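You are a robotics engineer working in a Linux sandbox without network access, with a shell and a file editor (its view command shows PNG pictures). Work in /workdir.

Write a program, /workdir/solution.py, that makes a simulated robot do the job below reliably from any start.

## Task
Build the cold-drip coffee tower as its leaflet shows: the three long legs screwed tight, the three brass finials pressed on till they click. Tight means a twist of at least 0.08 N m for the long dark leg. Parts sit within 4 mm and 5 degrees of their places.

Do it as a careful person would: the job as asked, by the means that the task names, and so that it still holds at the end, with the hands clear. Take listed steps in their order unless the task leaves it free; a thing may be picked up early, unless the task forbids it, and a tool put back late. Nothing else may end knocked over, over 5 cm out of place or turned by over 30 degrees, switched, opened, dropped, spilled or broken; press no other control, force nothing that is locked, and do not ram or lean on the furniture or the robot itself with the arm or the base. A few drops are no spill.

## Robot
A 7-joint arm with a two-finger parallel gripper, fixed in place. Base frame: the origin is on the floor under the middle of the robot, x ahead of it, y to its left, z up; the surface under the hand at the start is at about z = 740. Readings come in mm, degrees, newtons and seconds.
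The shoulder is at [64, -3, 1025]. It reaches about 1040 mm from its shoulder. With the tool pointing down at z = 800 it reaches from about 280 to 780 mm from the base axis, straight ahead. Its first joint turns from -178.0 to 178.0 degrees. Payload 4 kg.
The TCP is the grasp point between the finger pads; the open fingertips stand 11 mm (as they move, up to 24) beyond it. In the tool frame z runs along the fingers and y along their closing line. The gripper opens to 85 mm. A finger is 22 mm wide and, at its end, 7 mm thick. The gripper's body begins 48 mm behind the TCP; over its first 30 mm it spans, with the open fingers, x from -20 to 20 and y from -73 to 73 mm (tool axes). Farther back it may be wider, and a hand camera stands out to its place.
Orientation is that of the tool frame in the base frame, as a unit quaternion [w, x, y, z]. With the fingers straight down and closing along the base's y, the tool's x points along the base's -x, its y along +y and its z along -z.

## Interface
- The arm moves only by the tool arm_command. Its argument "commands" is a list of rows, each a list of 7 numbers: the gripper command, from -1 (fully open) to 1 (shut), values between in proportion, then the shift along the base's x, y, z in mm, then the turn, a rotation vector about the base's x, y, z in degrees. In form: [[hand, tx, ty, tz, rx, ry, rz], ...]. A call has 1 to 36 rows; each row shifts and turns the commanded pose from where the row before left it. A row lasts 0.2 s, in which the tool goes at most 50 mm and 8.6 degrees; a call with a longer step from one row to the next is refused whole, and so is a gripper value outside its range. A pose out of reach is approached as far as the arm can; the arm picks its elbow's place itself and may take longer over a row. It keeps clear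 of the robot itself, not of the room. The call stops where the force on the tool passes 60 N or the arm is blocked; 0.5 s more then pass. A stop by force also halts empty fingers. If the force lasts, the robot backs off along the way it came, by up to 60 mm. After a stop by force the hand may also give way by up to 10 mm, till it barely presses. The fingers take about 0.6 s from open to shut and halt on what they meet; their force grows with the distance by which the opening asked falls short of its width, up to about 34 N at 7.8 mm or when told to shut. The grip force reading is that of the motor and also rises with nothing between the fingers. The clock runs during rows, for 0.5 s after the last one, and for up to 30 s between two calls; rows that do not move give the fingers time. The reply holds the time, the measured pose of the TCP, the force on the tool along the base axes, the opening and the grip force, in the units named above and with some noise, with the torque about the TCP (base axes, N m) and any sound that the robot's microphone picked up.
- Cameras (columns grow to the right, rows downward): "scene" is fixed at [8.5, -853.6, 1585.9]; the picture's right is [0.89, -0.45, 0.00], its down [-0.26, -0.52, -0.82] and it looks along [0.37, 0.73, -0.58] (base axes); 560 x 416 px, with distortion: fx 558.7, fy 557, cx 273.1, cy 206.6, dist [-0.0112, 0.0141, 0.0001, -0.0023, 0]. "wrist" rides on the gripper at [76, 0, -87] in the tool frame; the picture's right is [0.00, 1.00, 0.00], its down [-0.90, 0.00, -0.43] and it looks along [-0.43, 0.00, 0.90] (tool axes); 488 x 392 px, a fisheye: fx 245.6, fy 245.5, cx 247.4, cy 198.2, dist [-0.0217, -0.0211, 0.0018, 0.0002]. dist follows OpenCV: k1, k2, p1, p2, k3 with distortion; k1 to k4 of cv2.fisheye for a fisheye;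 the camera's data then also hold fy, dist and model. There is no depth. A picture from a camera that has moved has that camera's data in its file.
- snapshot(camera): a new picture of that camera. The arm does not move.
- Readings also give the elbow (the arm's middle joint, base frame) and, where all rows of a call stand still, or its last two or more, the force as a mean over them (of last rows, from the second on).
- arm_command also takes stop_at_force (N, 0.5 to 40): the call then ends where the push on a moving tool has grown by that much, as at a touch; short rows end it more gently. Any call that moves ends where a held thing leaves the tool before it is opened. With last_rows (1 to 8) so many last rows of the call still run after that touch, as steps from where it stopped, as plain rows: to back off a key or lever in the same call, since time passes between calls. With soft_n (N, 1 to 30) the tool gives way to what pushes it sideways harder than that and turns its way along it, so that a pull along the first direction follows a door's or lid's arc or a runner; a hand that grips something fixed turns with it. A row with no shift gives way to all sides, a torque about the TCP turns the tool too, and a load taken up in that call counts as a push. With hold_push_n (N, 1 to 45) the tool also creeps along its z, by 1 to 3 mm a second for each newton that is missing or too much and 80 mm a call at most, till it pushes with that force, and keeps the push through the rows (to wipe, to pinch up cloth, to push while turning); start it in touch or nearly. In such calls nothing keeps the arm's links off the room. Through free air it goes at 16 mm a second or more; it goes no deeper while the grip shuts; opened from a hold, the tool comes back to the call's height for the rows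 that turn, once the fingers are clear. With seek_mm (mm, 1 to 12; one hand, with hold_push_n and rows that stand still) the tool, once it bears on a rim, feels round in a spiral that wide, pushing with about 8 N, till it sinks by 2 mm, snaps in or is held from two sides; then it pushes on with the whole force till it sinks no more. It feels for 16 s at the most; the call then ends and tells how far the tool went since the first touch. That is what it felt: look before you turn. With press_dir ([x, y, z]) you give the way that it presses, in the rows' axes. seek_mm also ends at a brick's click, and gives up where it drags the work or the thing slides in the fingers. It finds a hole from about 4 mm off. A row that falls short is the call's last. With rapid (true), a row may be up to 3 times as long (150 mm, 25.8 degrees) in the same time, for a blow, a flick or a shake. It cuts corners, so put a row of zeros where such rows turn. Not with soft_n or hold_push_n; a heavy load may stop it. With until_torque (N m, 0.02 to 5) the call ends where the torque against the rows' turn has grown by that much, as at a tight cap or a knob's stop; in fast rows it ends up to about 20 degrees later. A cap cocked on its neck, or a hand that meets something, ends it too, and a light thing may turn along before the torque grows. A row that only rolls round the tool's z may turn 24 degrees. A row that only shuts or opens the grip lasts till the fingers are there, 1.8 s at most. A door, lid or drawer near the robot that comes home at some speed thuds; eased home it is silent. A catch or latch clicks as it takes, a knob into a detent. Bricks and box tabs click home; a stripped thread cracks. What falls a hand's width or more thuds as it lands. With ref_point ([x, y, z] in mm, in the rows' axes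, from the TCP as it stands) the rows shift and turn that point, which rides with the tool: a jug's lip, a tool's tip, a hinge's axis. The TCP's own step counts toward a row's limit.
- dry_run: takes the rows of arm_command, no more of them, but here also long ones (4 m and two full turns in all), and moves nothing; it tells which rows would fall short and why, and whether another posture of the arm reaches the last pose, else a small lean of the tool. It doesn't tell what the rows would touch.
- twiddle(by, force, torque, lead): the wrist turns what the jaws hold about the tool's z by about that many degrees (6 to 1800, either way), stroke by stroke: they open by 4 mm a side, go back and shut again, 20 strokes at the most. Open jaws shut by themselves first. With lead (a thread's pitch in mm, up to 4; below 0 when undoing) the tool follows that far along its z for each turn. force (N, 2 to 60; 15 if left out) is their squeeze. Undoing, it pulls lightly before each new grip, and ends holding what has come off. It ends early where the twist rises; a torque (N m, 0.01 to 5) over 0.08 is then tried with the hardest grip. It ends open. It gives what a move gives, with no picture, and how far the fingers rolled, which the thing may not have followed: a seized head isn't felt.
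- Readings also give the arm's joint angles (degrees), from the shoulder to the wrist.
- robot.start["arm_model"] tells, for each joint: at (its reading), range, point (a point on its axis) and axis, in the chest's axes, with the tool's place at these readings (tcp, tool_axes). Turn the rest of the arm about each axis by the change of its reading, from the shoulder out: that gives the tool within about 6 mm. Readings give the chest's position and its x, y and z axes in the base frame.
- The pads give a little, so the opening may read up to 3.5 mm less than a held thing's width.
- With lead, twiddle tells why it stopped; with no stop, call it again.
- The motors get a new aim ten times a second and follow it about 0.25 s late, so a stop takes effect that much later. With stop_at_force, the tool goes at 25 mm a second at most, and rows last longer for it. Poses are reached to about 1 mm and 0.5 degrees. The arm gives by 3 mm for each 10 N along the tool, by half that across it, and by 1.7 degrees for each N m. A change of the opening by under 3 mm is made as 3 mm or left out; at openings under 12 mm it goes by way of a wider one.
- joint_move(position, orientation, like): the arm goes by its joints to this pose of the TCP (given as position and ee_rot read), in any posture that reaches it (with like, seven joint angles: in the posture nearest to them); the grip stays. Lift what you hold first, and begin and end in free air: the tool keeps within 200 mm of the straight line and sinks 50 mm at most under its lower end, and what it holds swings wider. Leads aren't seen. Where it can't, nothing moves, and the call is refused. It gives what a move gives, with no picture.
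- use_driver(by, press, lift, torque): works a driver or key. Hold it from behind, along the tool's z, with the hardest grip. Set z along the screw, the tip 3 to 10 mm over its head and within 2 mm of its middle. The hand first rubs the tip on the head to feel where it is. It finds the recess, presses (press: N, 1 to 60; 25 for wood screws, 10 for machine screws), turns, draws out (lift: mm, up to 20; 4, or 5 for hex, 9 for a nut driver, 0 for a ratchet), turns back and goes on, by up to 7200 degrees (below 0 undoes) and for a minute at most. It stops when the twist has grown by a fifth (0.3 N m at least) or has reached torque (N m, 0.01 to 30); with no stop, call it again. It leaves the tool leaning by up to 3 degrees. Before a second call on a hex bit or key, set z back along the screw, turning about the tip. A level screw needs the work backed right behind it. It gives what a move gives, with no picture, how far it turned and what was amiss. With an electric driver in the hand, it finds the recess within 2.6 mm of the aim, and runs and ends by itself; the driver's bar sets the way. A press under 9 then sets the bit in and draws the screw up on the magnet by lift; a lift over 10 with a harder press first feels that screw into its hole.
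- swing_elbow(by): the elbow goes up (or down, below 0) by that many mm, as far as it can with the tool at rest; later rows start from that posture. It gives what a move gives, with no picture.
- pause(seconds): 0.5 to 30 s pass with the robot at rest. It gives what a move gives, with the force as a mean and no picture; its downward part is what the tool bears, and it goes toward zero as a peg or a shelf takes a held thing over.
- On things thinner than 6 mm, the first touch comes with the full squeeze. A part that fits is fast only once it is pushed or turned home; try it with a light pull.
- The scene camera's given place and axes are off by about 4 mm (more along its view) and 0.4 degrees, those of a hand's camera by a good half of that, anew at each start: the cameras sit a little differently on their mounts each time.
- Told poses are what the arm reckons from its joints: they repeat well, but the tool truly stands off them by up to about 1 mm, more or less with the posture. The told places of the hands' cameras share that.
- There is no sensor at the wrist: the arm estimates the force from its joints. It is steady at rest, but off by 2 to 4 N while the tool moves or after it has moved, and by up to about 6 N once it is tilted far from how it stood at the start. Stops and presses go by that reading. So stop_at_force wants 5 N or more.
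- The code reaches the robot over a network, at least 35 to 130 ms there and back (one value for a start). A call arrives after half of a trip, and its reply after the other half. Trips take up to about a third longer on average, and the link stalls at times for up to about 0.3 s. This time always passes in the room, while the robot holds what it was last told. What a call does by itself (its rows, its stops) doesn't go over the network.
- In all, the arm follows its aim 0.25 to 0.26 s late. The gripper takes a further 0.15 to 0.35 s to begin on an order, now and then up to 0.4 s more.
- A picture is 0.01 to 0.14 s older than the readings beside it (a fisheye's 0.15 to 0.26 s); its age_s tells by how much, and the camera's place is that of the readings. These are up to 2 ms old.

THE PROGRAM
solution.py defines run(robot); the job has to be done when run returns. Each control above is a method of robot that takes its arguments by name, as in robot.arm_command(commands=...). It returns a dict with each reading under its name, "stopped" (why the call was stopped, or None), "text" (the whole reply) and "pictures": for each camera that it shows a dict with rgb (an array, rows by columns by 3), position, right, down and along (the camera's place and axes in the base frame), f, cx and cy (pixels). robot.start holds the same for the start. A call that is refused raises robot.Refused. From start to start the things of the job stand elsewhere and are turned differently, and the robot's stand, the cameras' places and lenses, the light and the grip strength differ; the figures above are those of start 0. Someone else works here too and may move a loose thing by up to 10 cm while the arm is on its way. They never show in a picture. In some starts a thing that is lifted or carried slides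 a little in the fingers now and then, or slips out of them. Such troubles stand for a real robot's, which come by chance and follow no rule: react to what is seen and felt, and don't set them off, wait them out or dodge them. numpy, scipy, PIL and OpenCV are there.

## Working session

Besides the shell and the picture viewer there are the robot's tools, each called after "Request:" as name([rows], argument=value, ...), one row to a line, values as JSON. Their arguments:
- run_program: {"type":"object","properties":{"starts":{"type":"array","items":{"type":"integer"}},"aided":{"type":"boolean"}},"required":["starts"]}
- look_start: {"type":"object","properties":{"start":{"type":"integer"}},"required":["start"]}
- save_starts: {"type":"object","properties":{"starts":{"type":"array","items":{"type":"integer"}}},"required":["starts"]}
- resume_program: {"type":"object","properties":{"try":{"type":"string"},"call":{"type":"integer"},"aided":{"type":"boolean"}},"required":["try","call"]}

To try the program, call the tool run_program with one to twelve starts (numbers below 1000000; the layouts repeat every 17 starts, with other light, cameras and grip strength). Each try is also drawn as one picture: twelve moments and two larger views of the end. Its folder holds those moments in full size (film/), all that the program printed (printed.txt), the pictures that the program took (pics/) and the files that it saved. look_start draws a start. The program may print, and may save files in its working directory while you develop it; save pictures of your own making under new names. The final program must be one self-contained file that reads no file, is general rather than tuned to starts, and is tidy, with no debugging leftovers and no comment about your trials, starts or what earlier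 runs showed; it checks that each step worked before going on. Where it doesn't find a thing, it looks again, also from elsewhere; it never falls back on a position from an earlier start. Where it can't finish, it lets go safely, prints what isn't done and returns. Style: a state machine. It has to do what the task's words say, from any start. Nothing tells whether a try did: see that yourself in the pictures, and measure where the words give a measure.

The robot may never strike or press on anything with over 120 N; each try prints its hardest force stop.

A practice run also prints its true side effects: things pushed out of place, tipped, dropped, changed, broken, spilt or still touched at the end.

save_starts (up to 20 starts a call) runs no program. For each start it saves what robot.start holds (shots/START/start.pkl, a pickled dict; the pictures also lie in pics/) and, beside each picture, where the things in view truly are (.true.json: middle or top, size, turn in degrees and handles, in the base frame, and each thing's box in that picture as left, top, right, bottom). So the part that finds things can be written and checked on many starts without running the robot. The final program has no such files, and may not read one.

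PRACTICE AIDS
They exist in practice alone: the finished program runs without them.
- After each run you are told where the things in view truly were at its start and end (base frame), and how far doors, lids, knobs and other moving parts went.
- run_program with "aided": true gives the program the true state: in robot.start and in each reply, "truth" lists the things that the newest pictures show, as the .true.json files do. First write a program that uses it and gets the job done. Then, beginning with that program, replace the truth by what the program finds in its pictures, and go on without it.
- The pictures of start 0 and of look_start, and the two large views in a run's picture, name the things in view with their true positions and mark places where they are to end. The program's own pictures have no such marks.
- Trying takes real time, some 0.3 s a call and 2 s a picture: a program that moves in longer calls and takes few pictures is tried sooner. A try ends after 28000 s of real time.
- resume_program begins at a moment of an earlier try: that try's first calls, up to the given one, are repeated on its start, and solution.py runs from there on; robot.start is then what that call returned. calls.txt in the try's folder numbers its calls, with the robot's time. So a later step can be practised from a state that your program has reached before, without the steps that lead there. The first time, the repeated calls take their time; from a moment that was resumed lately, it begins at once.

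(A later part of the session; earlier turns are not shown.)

```bash
cd /workdir; cat src/c_sight.py src/d_arm.py
```

```text
# ---------------------------------------------------------------- seeing

def ramp(x, nothing, full):
    return np.clip((x - nothing) / (full - nothing), 0, 1)


def ridge(x):
    return cv2.morphologyEx(x, cv2.MORPH_TOPHAT, cv2.getStructuringElement(cv2.MORPH_ELLIPSE, (13, 13)))


# How much a pixel has of each colour, from log(red / green), log(blue / green) and log(brightness),
# all taken against the green of the table.
COLOURS = {
    "table": lambda r, b, v: ramp(np.hypot(r, b), 0.08, 0.045),
    "red": lambda r, b, v: ramp(r, 0.52, 0.7),
    "blue": lambda r, b, v: ramp(b, 0.2, 0.34) * ramp(r, 0.12, 0.0),
    "green": lambda r, b, v: ramp(-r - b, 0.06, 0.17) * ramp(b, 0.0, -0.03),
    "white": lambda r, b, v: ramp(r, 0.06, 0.11) * ramp(r, 0.29, 0.23) * ramp(b, -0.07, -0.02) * ramp(v, -0.08, 0.1),
    "brass": lambda r, b, v: ramp(b, -0.03, -0.1) * ramp(r, 0.04, 0.1) * ramp(r, 0.42, 0.33),
    "shiny brass": lambda r, b, v: ramp(b, -0.03, -0.1) * ramp(r, 0.42, 0.33),
    "wood": lambda r, b, v: ramp(b, -0.07, -0.13) * ramp(r, 0.16, 0.23) * ramp(r, 0.42, 0.35) * ramp(v, -0.9, -0.6),
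    "walnut": lambda r, b, v: ramp(r, 0.29, 0.36) * ramp(r, 0.8, 0.68) * ramp(v, 0.05, -0.15),
    "grey": lambda r, b, v: ramp(r, 0.05, 0.1) * ramp(r, 0.33, 0.27) * ramp(b, -0.08, -0.01) * ramp(v, 0.25, 0.05),
    "dark": lambda r, b, v: ramp(v, -0.05, -0.3) * ramp(r, 0.12, 0.22),
    "black": lambda r, b, v: ramp(v, -0.55, -0.8) * ramp(r, 0.38, 0.3),
    "glass": lambda r, b, v: ramp(b, 0.04, 0.065) * ramp(r, 0.135, 0.09),
    "wire": lambda r, b, v: ramp(np.maximum(ridge(v), ridge(-v)), 0.08, 0.2),
    "red line": lambda r, b, v: ramp(ridge(r), 0.04, 0.13) * ramp(b, -0.09, -0.03),
    "blue line": lambda r, b, v: ramp(ridge(b - r / 2), 0.05, 0.14) * ramp(b, 0.0, 0.06),
}


def sample(image, pixels, interpolation=cv2.INTER_LINEAR):
    pixels = np.asarray(pixels, np.float32)
    return cv2.remap(image, pixels[..., 0], pixels[..., 1], interpolation)


def opponents(rgb):
    return np.stack([rgb[..., 0] - rgb[..., 1], rgb[..., 2] - rgb[..., 1], rgb.mean(-1)], -1)


class View:
    """One picture of the wrist camera."""

    def __init__(self, picture, table_colour):
        self.picture = picture
        left, _, right = np.linalg.svd(np.array([picture["right"], picture["down"], picture["along"]], float).T)
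        self.told = Pose(picture["position"], left @ right)
        self.camera = self.told
        rgb = picture["rgb"].astype(np.float32)
        soft = cv2.GaussianBlur(rgb, (0, 0), 0.7)
        red, green, blue = soft.transpose(2, 0, 1)
        table = (green > 1.06 * red) & (green > blue) & (green > 50)
        self.table_colour = np.median(soft[table], 0) if table.sum() > 4000 else table_colour
        self.hue = opponents(np.log((soft + 4) / (self.table_colour + 4))).astype(np.float16)
        rows, columns = np.indices(green.shape)
        self.open = np.zeros(green.shape, np.float32)
        self.open[3:-3, 3:-3] = (np.hypot(columns - picture["cx"], rows - picture["cy"]) < 0.96 * picture["f"])[3:-3, 3:-3]
        self.colours = {}

    def mount(self, error):
        """Allows for the camera sitting off its told place by a shift and a turn."""
        self.camera = self.told @ Pose(error[:3], turn(error[3:]))

    def project(self, points, camera=None):
        x, y, z = np.moveaxis((camera or self.camera).inverse()(points), -1, 0)
        radius = np.hypot(x, y) + 1e-9
        angle = np.minimum(np.arctan2(radius, z), 1.5)
        k, square = self.picture["dist"], angle * angle
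        scale = angle * (1 + square * (k[0] + square * (k[1] + square * (k[2] + square * k[3])))) / radius
        return np.stack([self.picture["f"] * x * scale + self.picture["cx"],
                         self.picture["fy"] * y * scale + self.picture["cy"]], -1)

    def hide(self, pose, solids):
        """Marks what these solids cover as unseen."""
        for solid in solids:
            points = pose(solid.skin(6.0))
            points = points[self.camera.inverse()(points)[:, 2] > 25]
            if len(points) > 2:
                hull = cv2.convexHull(np.round(self.project(points)).astype(np.int32))
                cv2.fillConvexPoly(self.open, hull, 0)
                cv2.polylines(self.open, [hull], True, 0, 5)

    def without(self, things):
        """The view with what these things cover marked as unseen."""
        view = copy(self)
        view.open = self.open.copy()
        for thing in things:
            view.hide(thing.pose, thing.kind.solids)
        return view

    def colour(self, name, pixels):
        """How much of that colour there is at the pixels, from 0 to 1."""
        if name.startswith("not "):
            return 1 - self.colour(name[4:], pixels)
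        if name not in self.colours:
            self.colours[name] = np.uint8(255 * COLOURS[name](*self.hue.astype(np.float32).transpose(2, 0, 1)))
        return sample(self.colours[name], pixels) / np.float32(255)

    def shows(self, points):
        return sample(self.open, self.project([points]))[0] > 0.99


class Chart:
    """The colours that several views show on level planes over a square patch of the table."""

    def __init__(self, views, centre, reach, cell=2.0):
        self.views, self.cell, self.layers = views, cell, {}
        count = 4 * int(np.ceil(reach / cell / 2))
        self.xy = self.grid(count) + np.asarray(centre)[:2]

    def grid(self, count):
        steps = (np.arange(count) - (count - 1) / 2) * self.cell
        return np.stack(np.meshgrid(steps, steps, indexing="ij"), -1)

    def layer(self, colour, z):
        """The mean of a colour over the views, and where any view shows that plane."""
        if (colour, z) not in self.layers:
            coarse = cv2.resize(self.xy, None, fx=0.25, fy=0.25)
            points = np.dstack([coarse, np.full(coarse.shape[:2], z)])
            total = weights = 0
            for view in self.views:
                nearness = (400 / np.linalg.norm(points - view.camera.p, axis=-1)) ** 4
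                lookup = cv2.resize(np.dstack([view.project(points), nearness]).astype(np.float32), None, fx=4, fy=4)
                weight = sample(view.open, lookup[..., :2]) * lookup[..., 2]
                total = total + weight * view.colour(colour, lookup[..., :2])
                weights = weights + weight
            seen = (weights > 0.03).astype(np.float32)
            self.layers[colour, z] = np.array([seen * total / (weights + 1e-6), seen])
        return self.layers[colour, z]

    def likeness(self, kind, z, yaw):
        """For each cell, how well a thing of that kind standing there would explain the colours; 1 is very well."""
        likeness = 1.0
        for colour, height, region, share in kind.clues:
            kernel = region(self.grid(2 * int((kind.reach + 36) / self.cell) + 1) @ turn(UP * yaw)[:2, :2])
            margin = min(np.argmax(edge) for edge in (kernel.any(0), kernel.any(1), kernel.any(0)[::-1], kernel.any(1)[::-1]))
            kernel = kernel[margin:len(kernel) - margin, margin:len(kernel) - margin].astype(np.float32)
            likeness = likeness * agreement(*(cv2.filter2D(plane, -1, kernel / kernel.sum(), borderType=cv2.BORDER_CONSTANT)
                                              for plane in self.layer(colour, z + height)), share)
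        return likeness

    def paint_likeness(self, kind, pose):
        """The same for a part in any pose, shifted from the origin to each cell."""
        likeness = 1.0
        for colour, points, share in PAINT[kind]:
            cells = np.round(pose(points) / self.cell).astype(int)
            total = sum(np.roll(self.layer(colour, k * self.cell), (-i, -j), (1, 2)) for i, j, k in cells)
            likeness = likeness * agreement(*total / len(cells), share)
        return likeness

    def peaks(self, poses, scores, count, apart, allowed):
        """The likeliest places, as (likeness, pose), from a map of scores for each pose."""
        best, which = np.zeros(self.xy.shape[:2]), np.zeros(self.xy.shape[:2], int)
        for k, score in enumerate(scores):
            which[score > best] = k
            best = np.maximum(best, score)
        best, found = best * allowed, []
        for _ in range(count):
            cell = np.unravel_index(best.argmax(), best.shape)
            found.append((float(best[cell]), poses[which[cell]].moved((*self.xy[cell], 0))))
            best = best * (np.linalg.norm(self.xy - self.xy[cell], axis=-1) > apart)
        return found

    def find(self, kind, count=1, z=None, yaws=None, allowed=True):
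        z = kind.rests_at if z is None else z
        yaws = np.arange(0.0, max(kind.turns, 1), 6.0) if yaws is None else yaws
        return self.peaks([standing(0, 0, z, yaw) for yaw in yaws], (self.likeness(kind, z, yaw) for yaw in yaws),
                          count, kind.reach + 8, allowed)

    def find_fallen(self, kind, poses, count=1, allowed=True, earlier=None):
        """The same for parts in any of the poses; what looked like one in the `earlier` chart does not count."""
        def news(pose):
            old = cv2.dilate(earlier.paint_likeness(kind, pose), np.ones((3, 3))) if earlier else 0
            return self.paint_likeness(kind, pose) - old
        return self.peaks(poses, map(news, poses), count, 30, allowed)


def agreement(amount, seen, share):
    """About 1 where the amount of a colour reaches the share that it should have of what is seen."""
    met = np.maximum(amount, 0) / np.maximum(seen, 0.5) / share
    return np.minimum(met, 0.8 + 0.2 * met)


def blocked(points, eye, things):
    """Which of the points are hidden from the eye by the things."""
    steps = np.r_[2:60:2.5, 60:240:5]
    rays = points[:, None] + unit(eye - points)[:, None] * steps[:, None]
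    low, high = rays.min((0, 1)) - 120, rays.max((0, 1)) + 120
    hidden = np.zeros(len(points), bool)
    for thing in things:
        if (thing.pose.p > low).all() and (thing.pose.p < high).all():
            local = thing.pose.inverse()(rays)
            for solid in thing.kind.solids:
                hidden |= solid.hides(local).any(1)
    return hidden


def find_edges(view, pixels, normals, colour, search):
    """How far along each normal the edge of that colour lies, in pixels, and whether there is one."""
    steps = np.arange(-search - 5, search + 5.1, 0.5)
    line = pixels[:, None] + steps[:, None] * normals[:, None]
    along = normals[:, None, ::-1] * (1, -1)
    level = np.mean([sample(view.picture["rgb"], line + k * along, cv2.INTER_CUBIC) for k in (-1, 0, 1)], 0) / view.table_colour
    contrast = opponents(np.log(level + 0.05) if colour == "shiny brass" else level) * (1, 1, 0.35)
    member = np.mean([view.colour(colour, line + k * along) for k in (-1, 0, 1)], 0)
    if colour.endswith("line"):
        tint = contrast[..., 0] if colour == "red line" else contrast[..., 1] - contrast[..., 0] / 2
        strength = np.maximum(gaussian_filter1d(tint, 3) - gaussian_filter1d(tint, 8), 0)
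        belief = member
    else:
        strength = np.linalg.norm(gaussian_filter1d(contrast, 1.6, axis=1, order=1), axis=2)
        belief = np.maximum(np.roll(member, 4, 1) - np.roll(member, -4, 1), 0)
    peak = (strength >= np.roll(strength, 1, 1)) & (strength > np.roll(strength, -1, 1)) & (np.abs(steps) <= search)
    best = (peak * (belief + 0.15) * np.sqrt(strength) * (1 - 0.3 * (steps / (search + 5)) ** 2)).argmax(1)
    best, row = np.clip(best, 1, len(steps) - 2), np.arange(len(pixels))
    before, at, after = (strength[row, best + k] for k in (-1, 0, 1))
    offsets = steps[best] + 0.25 * (before - after) / np.minimum(before - 2 * at + after, -1e-9)
    found = peak[row, best] & (at > np.where(belief[row, best] > 0.25, 0.004, 0.015))
    return np.where(found, offsets, 0.0), found


@dataclass
class Match:
    """What fitting outlines to pictures gave: the things' shift, the camera's, and the points looked for and met."""
    change: Pose
    mount: np.ndarray
    shown: int
    met: int
    closeness: float

    def reaches(self, share=0.5):
        return self.met >= max(10, share * self.shown)


def match(views, things, others, pivot, spread, searches=(8, 5, 3, 2), mount_spread=(0,) * 6):
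    """Shifts and turns a group of things about `pivot` till their outlines lie on the edges in the views.

    `spread` tells how far the group may be off, along and about the pivot's axes.
    """
    spread = np.r_[spread, mount_spread, 0.3]
    free, x = np.flatnonzero(spread), np.zeros(13)

    def change(state):
        return pivot @ Pose(state[:3], turn(state[3:6])) @ pivot.inverse()

    def pixels_of(view, points, state):
        return view.project(change(state)(points), view.camera @ Pose(state[6:9], turn(state[9:12])))

    for search in searches:
        slopes, offsets, shown = [np.zeros((0, len(free)))], [[]], 0
        for view in views:
            eye = change(x).inverse()(view.camera.p)
            for thing in things:
                for outline in thing.kind.outlines:
                    points, along, out = outline.edge(thing.pose.inverse()(eye))
                    if not len(points):
                        continue
                    points, along, out = thing.pose(points), along @ thing.pose.R.T, out @ thing.pose.R.T
                    pixels = pixels_of(view, points, x)
                    normals = unit(pixels_of(view, points + 0.1 * along, x) - pixels)[:, ::-1] * (1, -1)
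                    normals *= np.sign(((pixels_of(view, points + 0.1 * out, x) - pixels) * normals).sum(1))[:, None]
                    visible = sample(view.open, pixels[None])[0] > 0.99
                    if visible.any():
                        visible &= ~blocked(points + out, eye, [t for t in (*things, *others) if t is not thing])
                    offset, found = find_edges(view, pixels, normals, outline.colour, search)
                    slope = [((pixels_of(view, points, x + 0.01 * step) - pixels) * normals).sum(1) / 0.01
                             for step in np.eye(13)[free[:-1]]]
                    swells = np.full(len(points), float(not isinstance(outline, Band)))
                    slopes.append(np.array([*slope, swells]).T[visible & found])
                    offsets.append((offset - swells * x[12])[visible & found])
                    shown += int(visible.sum())
        slopes, offsets, step = np.vstack(slopes), np.concatenate(offsets), np.zeros(len(free))
        for scale in np.linspace(search / 2, max(0.5, search / 6), 6):
            weighted = slopes.T / (1 + ((offsets - slopes @ step) / scale) ** 2)
            step = np.linalg.solve(weighted @ slopes + np.diag(spread[free] ** -2.0),
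                                   weighted @ offsets - x[free] / spread[free] ** 2)
        x[free] += step
    misses = np.abs(offsets - slopes @ step)
    return Match(change(x), x[6:12], shown, int((misses < 1.0).sum()), float(np.exp(-misses ** 2 / 0.8).sum()))


# ---------------------------------------------------------------- moving

SHOULDER = np.array([60.0, 0.0, 1025.0])
UPPER_ARM, FOREARM, WRIST_TO_TCP = 420.8, 314.3, 309.5
CAMERA = np.array([76.0, 0.0, -87.0])
WIDE_OPEN = 85.0
CARRYING, EMPTY_HANDED = 27.0, 135.0


def posture(position, axes):
    """The seven joint angles, with the elbow up, for tool positions and axes (which broadcast)."""
    wrist = position - WRIST_TO_TCP * axes[..., 2] - SHOULDER
    distance, azimuth = np.linalg.norm(wrist, axis=-1), bearing(wrist)
    elbow = np.arccos(np.clip((distance ** 2 - UPPER_ARM ** 2 - FOREARM ** 2) / (2 * UPPER_ARM * FOREARM), -1, 1))
    shoulder = np.arccos(wrist[..., 2] / distance) - np.arctan2(FOREARM * np.sin(elbow), UPPER_ARM + FOREARM * np.cos(elbow))
    forearm = heading(azimuth) * np.sin(shoulder + elbow)[..., None] + UP * np.cos(shoulder + elbow)[..., None]
    side = heading(azimuth + 90)
    x, z, under = axes[..., 0], axes[..., 2], np.cross(side, forearm)
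    twist = np.arctan2(-(z * side).sum(-1), (z * under).sum(-1))
    bend = np.arccos(np.clip((z * forearm).sum(-1), -1, 1))
    hinge = side * np.cos(twist)[..., None] + under * np.sin(twist)[..., None]
    roll = np.arctan2((x * hinge).sum(-1), (x * np.cross(z, hinge)).sum(-1))
    return np.stack([azimuth, *np.degrees([shoulder, 0 * elbow, elbow, twist, bend, roll])], -1)


def slack(position, axes):
    """By how many degrees the tightest joint stays inside its working range; below 0 is out of reach."""
    _, _, _, elbow, twist, bend, roll = np.moveaxis(posture(position, axes), -1, 0)
    return np.min([elbow - 22, 142 - elbow, 112 - bend, bend - 12, 120 - np.abs(twist), 168 - np.abs(roll)], axis=0)


def forearm_skin(positions, axes):
    """Points on the underside of the forearm, for each tool pose."""
    azimuth, shoulder = posture(positions, axes).T[:2]
    pitch = np.radians(shoulder)[:, None]
    elbow = SHOULDER + UPPER_ARM * (heading(azimuth) * np.sin(pitch) + UP * np.cos(pitch))
    wrist = positions - WRIST_TO_TCP * axes[:, :, 2]
    side = heading(azimuth + 90)
    under = unit(np.cross(side, wrist - elbow))
    return np.stack([wrist + share * (elbow - wrist) + 58 * (side * x + under * y)
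                     for share in np.linspace(0, 0.8, 12) for x, y, _ in heading(np.arange(0, 181, 30))], 1)


def gaps(points, things):
    """For each solid of the things: how far points (..., N, 3) lie beside it and above it."""
    middle = points.mean(-2)[..., :2]
    for thing in things:
        for pose, solid in thing.obstacles():
            if solid.beside(pose.inverse()(np.insert(middle, 2, pose.p[2], axis=-1))).min() < 190:
                local = pose.inverse()(points)
                yield solid.beside(local), local[..., 2] - solid.high


def crowding(points, things):
    """A cost for how near the points come to things; 100 or more where they would touch."""
    cost = np.zeros(points.shape[:-2])
    for beside, above in gaps(points, things):
        gap = np.maximum(beside, above).min(-1)
        cost += 6 * np.maximum(1 - gap / 18, 0) ** 2 + 100 * (gap < 2.4)
    return cost


def pose_costs(poses, body, things, rise=0.0):
    """How unfit each tool pose is, for reach (also when raised by `rise`) and for room; 100 or more is impossible."""
    places, axes = np.array([pose.p for pose in poses]), np.array([pose.R for pose in poses])
    room = np.minimum(slack(places, axes), slack(places + rise * UP, axes))
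    cost = 100.0 * (room < 1) + 3 * np.maximum(1 - room / 22, 0) ** 2 + (posture(places, axes)[:, 6] / 100) ** 2
    usable = cost < 100
    if usable.any():
        places, axes = places[usable], axes[usable]
        points = places[:, None] + body @ axes.transpose(0, 2, 1)
        cost[usable] += (crowding(points, things) + crowding(forearm_skin(places, axes), things)
                         + 100 * (points[..., 2].min(1) < TABLE + 0.5))
    return cost


def split_axes(pose):
    """A tool pose as distance and azimuth from the shoulder, roll, and the swing of the fingers off the vertical."""
    azimuth = bearing(pose.p - SHOULDER)
    axes = turn(-UP * azimuth) @ pose.R
    swing = unit(np.cross(-UP, axes[:, 2])) * np.degrees(np.arccos(np.clip(-axes[2, 2], -1, 1)))
    return np.r_[np.linalg.norm((pose.p - SHOULDER)[:2]), azimuth, bearing((turn(-swing) @ axes)[:, 0]), swing]


def route(start, goal, body, things, floor):
    """Poses that take `body` (points in the tool's frame) over the things to `goal`, `floor` or more over the table.

    None if there are none.
    """
    if slack(goal.p, goal.R) < -10:
        return None
    first, last = split_axes(start), split_axes(goal)
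    count = int(max(np.linalg.norm(goal.p - start.p) / 14, np.linalg.norm((last - first)[2:]) / 5, 3)) + 1
    index = np.arange(count)
    for inward in (0, 70, 140, 210):
        course = first + np.outer(index / index[-1], last - first)
        course[:, 0] -= inward * np.sin(np.pi * index / index[-1]).clip(0) ** 0.6
        places = SHOULDER * (1, 1, 0) + heading(course[:, 1]) * course[:, :1]
        axes = np.array([turn(UP * c[1]) @ turn(c[3:]) @ pointing_down(c[2]) for c in course])
        points = places[:, None] + body @ axes.transpose(0, 2, 1)
        lowest = points[..., 2].min(1)
        needed = TABLE + 15 - lowest
        for beside, above in gaps(points, things):
            needed = np.maximum(needed, np.where(beside < 12, 14 - above, 0).max(1))
        wished = np.maximum(needed, TABLE + floor - lowest)
        wished = (wished - 20 * np.maximum(np.abs(index[:, None] - index) - 2, 0)).max(1)
        wished = np.max([wished, start.p[2] - 20 * index, goal.p[2] - 20 * index[::-1]], 0)
        levels = wished[:, None] - np.arange(0, 300, 5)
        possible = (slack(places[:, None] + levels[..., None] * UP, axes[:, None]) > 0) & (levels >= needed[:, None])
        if possible[1:].any(1).all():
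            heights = np.where(possible.any(1), levels[index, possible.argmax(1)], start.p[2])
            return [Pose(place + z * UP, R) for place, z, R in zip(places, heights, axes)] + [goal]
    return None


class Arm:
    """The robot's controls, with the latest reading and what it has heard."""

    def __init__(self, robot):
        self.robot, self.reading = robot, robot.start
        self.asked = WIDE_OPEN
        self.heard = ""

    @property
    def pose(self):
        w, x, y, z = self.reading["ee_rot"]
        return Pose(self.reading["position"], Rotation.from_quat([x, y, z, w]).as_matrix())

    @property
    def opening(self):
        return self.reading["opening"]

    @property
    def force(self):
        return np.array(self.reading["wrist_force"])

    def note(self, reading):
        self.reading = reading
        self.heard += str(reading.get("heard") or "")

    def send(self, steps, **options):
        """Runs steps of shift and turn with the grip as it is; tells why they were stopped, if they were."""
        hand = float(np.clip(1 - 2 * self.asked / WIDE_OPEN, -1, 1))
        rows = [[hand, *map(float, step)] for step in steps]
        for first in range(0, len(rows), 36):
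            self.note(self.robot.arm_command(commands=rows[first:first + 36], **options))
            if self.reading["stopped"]:
                break
        return self.reading["stopped"]

    def rest(self, rows=2, **options):
        return self.send(np.zeros((rows, 6)), **options)

    def grip(self, opening):
        self.asked = min(opening, WIDE_OPEN)
        self.rest(1)

    def steps_to(self, poses, pace):
        """Steps through the poses, with a halt at each sharp corner."""
        steps, here, direction = [], self.pose, np.zeros(3)
        for pose in poses:
            step = np.r_[pose.p - here.p, turn_vector(pose.R @ here.R.T)]
            if steps and unit(step[:3]) @ direction < 0.7:
                steps.append(np.zeros(6))
            count = int(max(np.linalg.norm(step[:3]) / pace, np.linalg.norm(step[3:]) / 8)) + 1
            steps += [step / count] * count
            here, direction = pose, unit(step[:3])
        return steps

    def follow(self, poses, pace=30.0):
        """Moves through free air."""
        if self.send(self.steps_to(poses, pace) + [np.zeros(6)]):
            raise Trouble(f"the arm was stopped on its way: {self.reading['stopped']}")
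        if np.linalg.norm(self.pose.p - poses[-1].p) > 12:
            raise Trouble("the arm fell short of its aim")

    def rise(self, height, pace=15.0):
        """Goes straight up, by that much or as far as the arm reaches."""
        here, heights = self.pose, np.linspace(0, height, 12)
        within = slack(here.p + np.outer(heights, UP), here.R) > -3
        self.follow([here.moved(heights[within].max(initial=0) * UP)], pace)

    def settle(self, target, point=(0, 0, 0)):
        """Corrects till that point of the tool's frame is where it would be with the tool at `target`."""
        for _ in range(8):
            error, twist = target(point) - self.pose(point), turn_vector(target.R @ self.pose.R.T)
            askew = np.linalg.norm(twist) > 0.6
            if np.linalg.norm(error * (1, 1, 0.4)) < 0.35 and not askew:
                return
            step = np.r_[target.p - self.pose.p, twist] if askew else np.r_[error, 0, 0, 0]
            count = int(max(np.linalg.norm(step[:3]) / 15, np.linalg.norm(step[3:]) / 5)) + 1
            self.send([step * (1.0 if count > 1 else 0.7) / count] * count + [np.zeros(6)])

    def feel(self, shift, force=7.0, pace=1.0):
        """Moves by `shift` or till something is touched; tells whether it was."""
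        count = int(np.linalg.norm(shift) / pace) + 1
        return bool(self.send([np.r_[np.asarray(shift) / count, 0, 0, 0]] * count, stop_at_force=force))

    def press(self, force):
        self.rest(8, hold_push_n=force, press_dir=[0, 0, -1])

    def ease_off(self):
        """Takes back what the arm still presses down with."""
        self.send([(0, 0, 0.3 * max(self.force[2] - 2, 0), 0, 0, 0)])

    def twiddle(self, angle, torque):
        """Turns what stands between the fingers down its thread; tells how far, and whether the twist rose."""
        self.note(self.robot.twiddle(by=angle, force=20, torque=torque, lead=1.0))
        self.asked = self.opening
        return self.reading["fingers rolled"], "twist" in str(self.reading["stopped"])

    def raise_elbow(self):
        if abs(self.reading["joint angles"][2]) > 20:
            self.note(self.robot.swing_elbow(by=300))

    def unfold(self, pose):
        """Goes by the joints to the pose, in the posture that the rest of the job uses."""
        x, y, z, w = Rotation.from_matrix(pose.R).as_quat().tolist()
        self.note(self.robot.joint_move(position=pose.p.tolist(), orientation=[w, x, y, z],
                                        like=posture(pose.p, pose.R).tolist()))
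```

```bash
cd /workdir; cat src/e_scene.py
```

```text
# ---------------------------------------------------------------- the tower, and what is where

@dataclass
class Step:
    """A part, its place in the base's frame, how deep it goes into its seat, and the step whose part seats it."""
    kind: Kind
    place: tuple
    entry: float
    host: int = None


STEPS = [
    *(Step(LEG, (*stud, 23), 12) for stud in STUDS),
    Step(BEAKER, (0, 0, 23), 8),
    Step(RED_LID, (0, 0, 92), 6, 3),
    Step(PLATE, (0, 0, 138), 26),
    Step(CYLINDER, (0, 0, 126), 20, 5),
    Step(FILTER, (0, 0, 130), 54, 6),
    *(Step(POST, (*stud, 146), 18, k) for k, stud in enumerate(STUDS)),
    Step(PLATE, (0, 0, 231), 19),
    *(Step(FINIAL, (*stud, 239.5), 11, 8 + k) for k, stud in enumerate(STUDS)),
    Step(TANK, (0, 0, 223), 16, 11),
    Step(BLUE_LID, (0, 0, 297), 6, 15),
    Step(VALVE, (0, 0, 224.5), 88, 16),
]


def overlap(part, things):
    """The share of a part's skin that would lie well inside the table or inside the things."""
    skin = part.skin
    inside = skin[:, 2] < TABLE - 3
    for thing in things:
        for solid in thing.kind.solids:
            inside |= solid.hides(thing.pose.inverse()(skin), 3)
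    return inside.mean()


class Scene:
    """The base, the parts built onto it, those still loose, and the other things on the table."""

    def __init__(self):
        self.base, self.built, self.loose, self.others = None, [], [], []
        self.table, self.bare, self.first_views, self.ghosts, self.barred = None, None, [], [], []
        self.upset = {}  # the kinds of which a part has got away, each with where it was last known to be

    @property
    def tower(self):
        return [self.base, *self.built] if self.base else []

    @property
    def step(self):
        return STEPS[len(self.built)]

    @property
    def host(self):
        return None if self.step.host is None else self.built[self.step.host]

    def things(self, but=()):
        return [thing for thing in self.tower + self.loose + self.others if thing not in but]

    def seat(self):
        """Where the next part belongs."""
        pose = self.base.pose @ Pose(self.step.place)
        if not self.host:
            return pose
        return pose.moved((self.host.pose.p - pose.p) * (1, 1, 0) * (0.5 if self.host.kind is PLATE else 1))

    def lacks(self, kind):
        """How many parts of that kind are neither built in nor known."""
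        return sum(step.kind is kind for step in STEPS) - sum(thing.kind is kind for thing in self.things())

    def wants(self, part):
        """Whether a part of that kind is lacking, and this one is not known already."""
        known = [thing for thing in self.things() if thing.kind is part.kind]
        return self.lacks(part.kind) > 0 and all(np.linalg.norm(thing.middle - part.middle) > 12 for thing in known)

    def fit(self, views, group, spread, searches=(9, 5, 3, 2), pivot=None, others=None):
        """Fits the outlines of a group of things, with a wide search and with a narrow one, and keeps the better."""
        last = group[-1]
        spread = np.multiply(spread, (1, 1, 1, 1, 1, len(group) > 1 or last.kind.turns > 0 or 45 < last.pose.tilt < 135))
        return max((match(views, group, others or self.things(but=group), pivot or standing(*last.middle), spread, way)
                    for way in (searches, (3, 2, 2))), key=lambda result: result.met)

    def refine(self, views, thing, spread=(8, 8, 0, 0, 0, 4), searches=(9, 5, 3, 2), share=0.5):
        """Moves a thing to where the views show it; tells whether they show that share of its outline."""
        result = self.fit(views, [thing], spread, searches)
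        if result.reaches(share):
            thing.pose = result.change @ thing.pose
        return result.reaches(share)

    def follow_tower(self, views, searches=(9, 5, 3, 2)):
        """Moves the tower to where the views show its upper parts; tells whether they do."""
        level = max(thing.pose.p[2] for thing in self.tower) - 100
        upper = [thing for thing in self.tower if thing.pose.p[2] + thing.kind.height > level]
        result = self.fit(views, upper, (8, 8, 0, 0, 0, 4), searches)
        if result.reaches():
            for thing in self.tower:
                thing.pose = result.change @ thing.pose
        return result.reaches()

    def find_tower(self, views):
        """Searches the views for the tower, by its top plate or else by its base."""
        top = [thing for thing in self.tower if thing.kind in (BASE, PLATE)][-1]
        likeness, pose = Chart(views, top.pose.p, 260, 3.0).find(top.kind, z=top.pose.p[2])[0]
        if likeness < 0.3:
            return False
        change = pose @ top.pose.inverse()
        for thing in self.tower:
            thing.pose = change @ thing.pose
        return self.follow_tower(views, (14, 9, 5, 3, 2))

    def room(self, xy, but=()):
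        """How far places on the table lie from all known things."""
        return np.min([thing.beside(xy) for thing in self.things(but)], axis=0)

    def vacant(self, xy, kind, holders):
        """Which places within reach are neither taken by a known thing nor have been searched in vain for that kind."""
        vacant = (self.room(xy, but=holders) > 4) & (np.linalg.norm(xy - SHOULDER[:2], axis=-1) < 830) & self.on_table(xy)
        for ghost in self.ghosts:
            vacant &= (ghost.kind is not kind) | (np.linalg.norm(xy - ghost.mark[:2], axis=-1) > 16)
        return vacant

    def nearest_views(self, views, thing, within=np.inf):
        distances = {view: np.linalg.norm(view.camera.p - thing.middle) for view in views if view.shows([thing.middle])[0]}
        return [view for view in sorted(distances, key=distances.get)[:3] if distances[view] < within]

    def find_others(self, views):
        """Charts the table, and finds the rack, the stand and the leaflet on it."""
        self.table = Chart(views, self.base.pose.p, 600, 4.0)
        facing = self.base.pose.yaw + np.arange(-30, 31, 3)
        for kind, yaws in ((RACK, None), (STAND, None), (LEAFLET, facing)):
            likeness, pose = self.table.find(kind, yaws=yaws)[0]
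            if likeness > 0.4:
                self.others = [thing for thing in self.others if thing.kind is not kind] + [Thing(kind, pose)]
                self.refine(self.nearest_views(views, self.others[-1]), self.others[-1], share=0.38)

    def note_rest(self):
        """Notes the frame on which the two plates lie side by side."""
        ends = [thing.pose((*PLATE_SLAB.centre, 0)) for thing in self.loose if thing.kind is PLATE]
        if len(ends) == 2 and abs(np.linalg.norm(ends[1] - ends[0]) - 170) < 15:
            self.others.append(Thing(REST, standing(*np.mean(ends, 0)[:2], TABLE, bearing(ends[1] - ends[0]))))

    def lose(self, part):
        self.loose = [thing for thing in self.loose if thing is not part]
        self.upset[part.kind] = part.middle

    def rule_out(self, part):
        """Notes that a closer look has not shown the part where it was thought to be."""
        self.lose(part)
        self.ghosts.append(part)

    def take_stock(self, views):
        """Forgets the loose things that the views show to be gone, and searches them for those that are lacking."""
        for thing in self.loose:
            result = self.fit(self.nearest_views(views, thing, 560), [thing], (4, 4, 0, 0, 0, 2))
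            if result.shown >= 25 and not result.reaches(0.38):
                self.lose(thing)
        for kind in self.upset:
            for _ in range(self.lacks(kind)):
                self.find_fallen(views, kind)
        self.find_missing(views)

    def find_missing(self, views):
        """Searches the views for the parts that are neither built in nor known."""
        views = [view.without(thing for thing in self.built if thing.kind in (PLATE, LEG, POST)) for view in views]
        fine, coarse = (Chart(views, self.base.pose.p, 560, cell) for cell in (2.0, 4.0))
        for kind in (PLATE, LEG, POST, VALVE, RED_LID, BLUE_LID, CYLINDER, FILTER, BEAKER, TANK, FINIAL):
            wanted = self.lacks(kind)
            if wanted <= 0:
                continue
            chart = coarse if kind is PLATE else fine
            holders = [thing for thing in self.others if thing.kind is HOLDERS.get(kind)]
            for likeness, pose in chart.find(kind, wanted + 2, allowed=self.vacant(chart.xy, kind, holders)):
                thing = Thing(kind, pose)
                if (likeness > 0.3 and self.refine(self.nearest_views(views, thing), thing, searches=(6, 4, 2), share=0.38)
                        and self.wants(thing)):
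                    self.loose.append(thing)

    def boards(self):
        """The flat things that a part can fall onto, each with the height of its top."""
        return {thing: thing.pose.p[2] + BOARDS[thing.kind] for thing in self.things()
                if thing.kind in BOARDS and thing.pose.tilt < 5}

    def identify(self, views, part):
        """Finds which way up a part is that may have fallen; tells how well the views agree with that, up to 1."""
        kind, boards = part.kind, self.boards()
        if not views:
            return 0.0
        mark, size = part.mark, max(kind.height, kind.reach)
        chart = Chart(views, mark, size + 40, 1.5)
        levels = {TABLE} | {top for board, top in boards.items() if board is not part and board.beside(mark) < 0.7 * size}
        at_rest, crowded = (0, *TILTS[kind]), self.room(mark, but=[part]) < size + 5
        propped = PROPPED if crowded and kind is not PLATE else ()
        nearby = np.linalg.norm(chart.xy - mark[:2], axis=-1) < 25
        guesses = []
        for tilt, level in product((*at_rest, *propped), levels):
            poses = attitudes(kind, tilt, level, 5 if tilt in at_rest else 9)
            for sector in np.array_split(poses, min(len(poses), 8)):
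                likeness, pose = chart.find_fallen(kind, sector, allowed=nearby)[0]
                guesses.append((likeness * (1 if tilt in at_rest else 0.85), pose, tilt in at_rest))
        guesses.sort(key=lambda guess: -guess[0])
        results, others = [], self.things(but=[part])
        flat = (1.0, (4, 4, 0, 0, 0, 8), (9, 5, 3, 2))
        free = (0.85, (8, 8, 12, 12, 12, 8), (26, 18, 12, 7, 4, 2)) if kind is PLATE else (0.85, (4, 4, 4, 5, 5, 8), flat[2])
        for likeness, pose, rests in guesses[:32]:
            trial = Thing(replace(kind, outlines=kind.outlines + ENDS.get(kind, [])), pose)
            if likeness >= 0.6 * guesses[0][0]:
                for weight, spread, searches in [flat] * rests + [free] * int(crowded or kind is PLATE):
                    result = self.fit(views, [trial], spread, searches, others=others)
                    trial.pose = result.change @ trial.pose
                    fitting = result.closeness / (result.shown + 10) / (1 + 10 * overlap(trial, others))
                    results.append((weight * np.sqrt(likeness) * fitting, trial.pose))
        score, part.pose = max(results, key=lambda result: result[0])
        part.straighten()
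        return score

    def on_table(self, xy):
        """Which places lie within the table's outline."""
        bare = cv2.erode(np.uint8(self.table.layer("table", TABLE)[0] > 0.7), np.ones((7, 7)))
        return Delaunay(self.table.xy[bare > 0][::7]).find_simplex(xy) >= 0

    def find_fallen(self, views, kind):
        """Searches the views for a part that has got away, among what was not there at the start."""
        boards = self.boards()
        known = [thing for thing in self.built + self.loose if thing not in boards] + [b for b in boards if b.kind is REST]
        masked = [view.without(known) for view in views]
        areas = [(self.base.pose.p, 560, (TABLE, TABLE + 20))]
        areas += [(board.pose.p, 120, (top,)) for board, top in boards.items() if top > TABLE + 40]
        guesses = []
        for centre, reach, levels in areas:
            chart, earlier = (Chart(some, centre, reach, 3.0) for some in (masked, self.first_views))
            poses = [pose for tilt, level in product((0, *TILTS[kind]), levels) for pose in attitudes(kind, tilt, level, 7.5)]
            holders = self.built + [board for board in boards if board.kind is not kind]
            expected = 1 / (1 + (np.linalg.norm(chart.xy - self.upset[kind][:2], axis=-1) / 350) ** 2)
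            guesses += chart.find_fallen(kind, poses, 3, expected * self.vacant(chart.xy, kind, holders), earlier)
        guesses = [guess for guess in sorted(guesses, key=lambda guess: -guess[0])[:3] if guess[0] > 0.1]
        parts = [Thing(kind, pose) for _, pose in guesses]
        scores = [self.identify(self.nearest_views(views, part), part) * np.sqrt(likeness) * self.wants(part)
                  for part, (likeness, _) in zip(parts, guesses)]
        if max(scores, default=0) > 0.2:
            self.loose.append(parts[np.argmax(scores)])

    def note_bare_table(self):
        """Notes where the table is bare, or will be once the small parts are taken off it."""
        covered = [thing.beside(self.table.xy) < 14 for thing in self.loose if thing.kind is not PLATE]
        self.bare = np.max([self.table.layer("table", TABLE)[0], *covered], axis=0)

    def has_room(self, part, pose):
        """Whether the part would lie on bare table in that pose, clear of all other things."""
        there = Thing(part.kind, pose)
        return self.room(there.skin, but=[part]).min() > 15 and self.bare[there.beside(self.table.xy) < 20].mean() > 0.9

    def free_spots(self, part):
        """Bare places on the table that are well within reach, the best first."""
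        xy, reach = self.table.xy, part.kind.reach
        room, distance = self.room(xy, but=[part]) - reach, np.linalg.norm(xy - SHOULDER[:2], axis=-1)
        bare, wider = (cv2.blur(self.bare, (size, size)) for size in (int(reach / 2 + 15), 55))
        cost = (np.linalg.norm(xy - part.middle[:2], axis=-1) / 10 + np.maximum(80 - room, 0) + 60 * (1 - wider)
                + np.abs(distance - distance.clip(350 if part.upright else 540, 600)) + 1000 * ((bare < 0.9) | (room < 20)))
        for _ in range(10):
            if cost.min() < 1000:
                spot = xy[np.unravel_index(cost.argmin(), cost.shape)]
                cost = cost + 1000 * (np.linalg.norm(xy - spot, axis=-1) < 60)
                yield standing(*spot, TABLE)
```

```bash
cd /workdir; cat src/f_plan.py
```

```text
# ---------------------------------------------------------------- choosing a grip

ALL_ROUND = tuple(range(0, 360, 15))
LEANS = (0, 8, -8, 15, -15, 22, -22, 30, -30, 38, -38, 45, -45, 53, -53, 60)
HEADROOM, SLIDE, ASKEW = 35.0, 18.0, 13.0
TOPPLING = 72.0  # a lid let go at this tilt falls right side up


@dataclass
class Grip:
    """A way to hold a thing at some tilt: its point between the pads, and how far under that the fingertips go."""
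    middle: tuple
    depth: float
    width: float
    play: float = 18.0
    yaws: tuple = ALL_ROUND
    cost: float = 0.0
    tilt: float = 0.0
    aside: float = 0.0

    def tool(self, yaw, lean):
        """The tool's pose in the thing's frame, with the pads' lowest corner at that depth and their width centred."""
        axes, a, side = pointing_down(yaw, lean), np.radians(abs(lean)) + 1e-9, 1 if lean >= 0 else -1
        behind = self.depth * np.tan(a)
        ahead = min(self.depth / np.tan(a), 22 / np.cos(a) - behind)
        corner = -self.depth * UP + heading(yaw) * (self.aside - side * (ahead - behind) / 2)
        return tipped(-self.tilt).moved(self.middle) @ Pose(corner - axes @ (-11 * side, 0, fingertips(self.width)), axes)


def along(heights, depth, width, play=18.0, cost=0.0):
    """Grips at these heights on a part's axis, the favourite first."""
    return [Grip((0, 0, z), depth, width, play, cost=cost + 0.7 * k) for k, z in enumerate(heights)]


GRIPS = {
    LEG: along([98], 19, 18, 20), POST: along([68], 19, 18, 20), BEAKER: along([64], 12, 57.5), TANK: along([69], 12, 60),
    CYLINDER: along([45], 15, 46), RED_LID: along([12], 4.5, 57.5), BLUE_LID: along([12], 4.5, 60),
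    FILTER: along([63], 6, 13, 20), VALVE: along([98], 7, 18, 20),
    FINIAL: along([9], 6.4, 19, 16) + [Grip((0, 0, 9), 5.8, 19, 12, cost=9, aside=aside) for aside in (-6, 0, 6)],
    PLATE: [Grip((0, y, 4), depth, 52, 14, (yaw,), cost) for y in (-48.2, 48.2) for yaw in (0, 180)
            for depth, cost in ((8, 0.0), (3, 4.0))] + [Grip((-35.6, 0, 5), 4.3, 28, 12, (yaw,), 3.0) for yaw in (90, 270)],
}
LYING_GRIPS = {
    LEG: along([80, 55, 100, 25], 7.5, 18, 14), POST: along([55, 70, 35, 18], 7.5, 18, 14), BEAKER: along([48, 30], 12, 57.5),
    TANK: along([52, 34], 12, 60), CYLINDER: along([46], 10, 46), FINIAL: along([12], 7.5, 18.5, 14),
    FILTER: along([63], 5, 13, 14) + along([36, 22], 8, 3, 20, cost=9),
    VALVE: along([96], 7.5, 18, 14) + along([70, 50], 4.5, 5, 18, cost=9),
}
INVERTED_GRIPS = {
    BEAKER: along([20], 12, 57.5), TANK: along([26], 12, 60), CYLINDER: along([9], 8, 46), FINIAL: along([7], 7, 18.5, 14),
    RED_LID: along([10.5], 3.5, 57.5), BLUE_LID: along([10.5], 3.5, 60), VALVE: [Grip((0, 0, 65), 6, 5, aside=-8)],
}


def grips_for(part):
    tilt = part.pose.tilt
    if part.upright:
        return GRIPS[part.kind]
    table, yaws = (LYING_GRIPS, (0,)) if tilt < 135 else (INVERTED_GRIPS, ALL_ROUND)
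    sides = (0, 180, 90, 270) if part.kind is FINIAL and tilt < 135 else (0, 180)
    grips = [replace(grip, tilt=tilt, yaws=np.add(yaws, side)) for grip in table.get(part.kind, ()) for side in sides]
    return [replace(grip, depth=grip.depth - 2.3) if part.pose(grip.middle)[2] > TABLE + 15 else grip for grip in grips]


@dataclass
class Plan:
    """The grip, the tool's pose in the part's frame, and the part's pose in the frame of the place that it goes to."""
    grip: Grip
    tool: Pose
    rest: Pose


def barred(scene, tool):
    """A cost for a way down on which the fingers have met something before."""
    return 100.0 * any(np.linalg.norm(tool.p - other.p) < 30 and np.linalg.norm(turn_vector(tool.R @ other.R.T)) < 25
                       for other in scene.barred)


def clutter(scene, part, grip, tool):
    """A cost for a way down where the table beside a plate was not seen to be bare."""
    if part.kind is not PLATE:
        return 0.0
    outward = unit(part.pose.R @ np.multiply(grip.middle, (1, 1, 0)))
    spot = tool((0, 0, fingertips(grip.width))) + outward * (grip.width / 2 + grip.play / 2 + 6)
    near = np.linalg.norm(scene.table.xy - spot[:2], axis=-1) < 8
    return 6.0 * (scene.table.layer("table", TABLE + 4)[0][near].sum() < 0.25 * near.sum())


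def hover(part, grip):
    """The way from the grip up to where the fingers are over the part."""
    return (part.skin[:, 2].max() - part.pose(grip.middle)[2] + grip.depth + 15) * UP


def laden(part, hold, opening):
    """Points on the hand and on the part in it, also where the part would be after sliding in the fingers."""
    skin = skin_of(part.kind.solids)
    return np.vstack([skin_of(hand_solids(opening)), hold(skin), hold(skin - SLIDE * UP)])


def pick_costs(part, grip, lean, things):
    tools = [grip.tool(yaw, lean) for yaw in grip.yaws]
    points = tools[0].inverse()(skin_of(part.kind.solids, 4.0))
    if not part.upright and any(solid.hides(points).any() for solid in hand_solids(grip.width + 3)):
        return np.full(len(tools), 100.0)
    return pose_costs([part.pose @ tool for tool in tools], skin_of(hand_solids(grip.width + grip.play)), things,
                      hover(part, grip)[2] + 5)


def can_be_gripped(part, things, leans=LEANS, limit=100):
    return any(pick_costs(part, grip, lean, things).min() < limit for lean in leans for grip in grips_for(part))


def boxed_in(scene, part):
    """Whether the tower, as it will stand when the part's turn comes, keeps the hand off the part."""
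    before = STEPS[:max(k for k, step in enumerate(STEPS) if step.kind is part.kind)]
    tower = [scene.base] + [Thing(step.kind, scene.base.pose @ Pose(step.place)) for step in before]
    return not can_be_gripped(part, tower + scene.others, LEANS[:9], 9)


def make_plan(scene, part, place, rests, entry=0.0):
    """The best way to take a part to a place, in one of the poses `rests`; None if there is none."""
    everything = scene.things(but=[part])
    things = [thing for thing in everything if not (entry and thing is scene.host and thing.kind in (BEAKER, TANK))]
    nearby = [thing for thing in things if np.linalg.norm((thing.middle - part.middle)[:2]) < 180]
    options = []
    for lean, grip in product(LEANS, grips_for(part)):
        if options and min(option[0] for option in options) < abs(lean) / 8 + grip.cost:
            continue
        tools = [grip.tool(yaw, lean) for yaw in grip.yaws]
        ends = [rest @ tools[0] for rest in rests]
        slant = max(abs(lean), 180 - ends[0].tilt)
        if slant > 63:
            continue
        picks = pick_costs(part, grip, lean, things if np.linalg.norm(part.pose.p - place.p) < 10 else everything)
        if picks.min() >= 100:
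            continue
        places = pose_costs([place @ end for end in ends], skin_of(hand_solids(grip.width + 10)), things,
                            HEADROOM + max(entry, part.kind.height - grip.middle[2]))
        for tool, pick in zip(tools, picks):
            cost = pick + places.min() + grip.cost + slant / 8
            cost += clutter(scene, part, grip, part.pose @ tool) + barred(scene, part.pose @ tool)
            if cost < 100:
                cost += 3 * blocked(part.middle[None], (part.pose @ tool)(CAMERA) + hover(part, grip), nearby)[0]
                options.append((cost, Plan(grip, tool, ends[places.argmin()] @ tool.inverse())))
    for _, plan in sorted(options, key=lambda option: option[0])[:12]:
        above = (place @ plan.rest @ plan.tool).moved((entry + HEADROOM) * UP)
        if route(part.pose @ plan.tool, above, laden(part, plan.tool.inverse(), plan.grip.width), everything, CARRYING):
            return plan
    return None


def plan_to_seat(scene, part):
    """A part that is picked up lying is held askew, and so let go a little over its seat."""
    rests = [standing(0, 0, 0, spin) for spin in ((0,) if part.kind.turns else ALL_ROUND)]
    return make_plan(scene, part, scene.seat().moved(0 if part.upright else ASKEW * UP), rests, scene.step.entry)


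def can_be_stood_up(part, things):
    """Whether the hand can come at a lying part from its top end, with the camera uppermost."""
    return pick_costs(part, replace(grips_for(part)[0], yaws=(180,)), 45, things).min() < 4


def plan_to_table(scene, part):
    """A free spot and a plan that put the part down upright, or else so that it can be turned up next."""
    kind, things = part.kind, scene.things(but=[part])
    if not can_be_gripped(part, things):
        return None, None
    lying = TILTS[kind][0] if kind in LYING_GRIPS else TOPPLING
    tilts = [0] if part.upright else [0, lying] if part.pose.tilt < 135 else [lying, 180]
    for tilt, spot in product([tilt for tilt in tilts if tilt or kind is not VALVE], scene.free_spots(part)):
        rests = [kind.resting(tilt, yaw) for yaw in ALL_ROUND]
        if tilt in TILTS[kind]:
            rests = [rest for rest in rests if scene.has_room(part, spot @ rest) and can_be_stood_up(Thing(kind, spot @ rest), things)]
        elif boxed_in(scene, Thing(kind, spot)):
            continue
        plan = make_plan(scene, part, spot.moved((8 if 0 < tilt < 180 else 4) * UP), rests) if rests else None
        if plan:
            return spot, plan
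    return None, None


def push_starts(scene, part, way):
    """Poses from which the shut fingers can push the part that way, the best first."""
    skin, hand = part.skin, skin_of(hand_solids(0))
    in_line = skin[np.abs((skin - part.middle) @ heading(way + 90)) < 11]
    behind = part.middle + (((in_line - part.middle) @ heading(way)).min() - 17) * heading(way)
    heights = np.arange(in_line[:, 2].min() + 2, in_line[:, 2].max() - 4, 7)[:4]
    starts, costs = [], []
    for (level, z), yaw, lean in product(enumerate(heights), range(0, 360, 30), (0, 15, 30, 45, 60)):
        tool = Pose((*behind[:2], 0), pointing_down(yaw, lean)) @ Pose((0, 0, -fingertips(0)))
        starts.append(tool.moved((z - tool(hand)[:, 2].min()) * UP))
        costs.append(level + lean / 8 + barred(scene, starts[-1]))
    costs = costs + pose_costs(starts, hand, scene.things(), 40) if starts else []
    return [starts[k] for k in np.argsort(costs)[:16] if costs[k] < 60]


def plan_push(scene, part):
    """Where the shut fingers start, and the stroke that pushes the part to where it can be gripped, or else lies freest."""
    things, hand = scene.things(but=[part]), skin_of(hand_solids(0))
    starts = {way: push_starts(scene, part, way) for way in ALL_ROUND}
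    best, most_room = None, scene.room(part.skin, but=[part]).mean() + 6
    for length, way in product(range(10, 170, 10), ALL_ROUND):
        if not starts[way]:
            continue
        there, shift = Thing(part.kind, part.pose.moved(length * heading(way))), (length + 8) * heading(way)
        costs = pose_costs([start.moved(shift) for start in starts[way]], hand, things)
        free = (overlap(Thing(part.kind, there.pose.moved(UP)), things) <= overlap(part, things) + 0.01
                and scene.on_table(there.skin[:, :2] + 25 * heading(way)[:2]).all())
        starts[way] = [start for start, cost in zip(starts[way], costs) if free and cost < 60]
        if starts[way] and length >= 30 and can_be_gripped(there, things, (0, 22, -22, 45, -45), 6):
            return starts[way][0], shift
        room = scene.room(there.skin, but=[part]).mean()
        if starts[way] and room > most_room:
            best, most_room = (starts[way][0], shift), room
    return best
```

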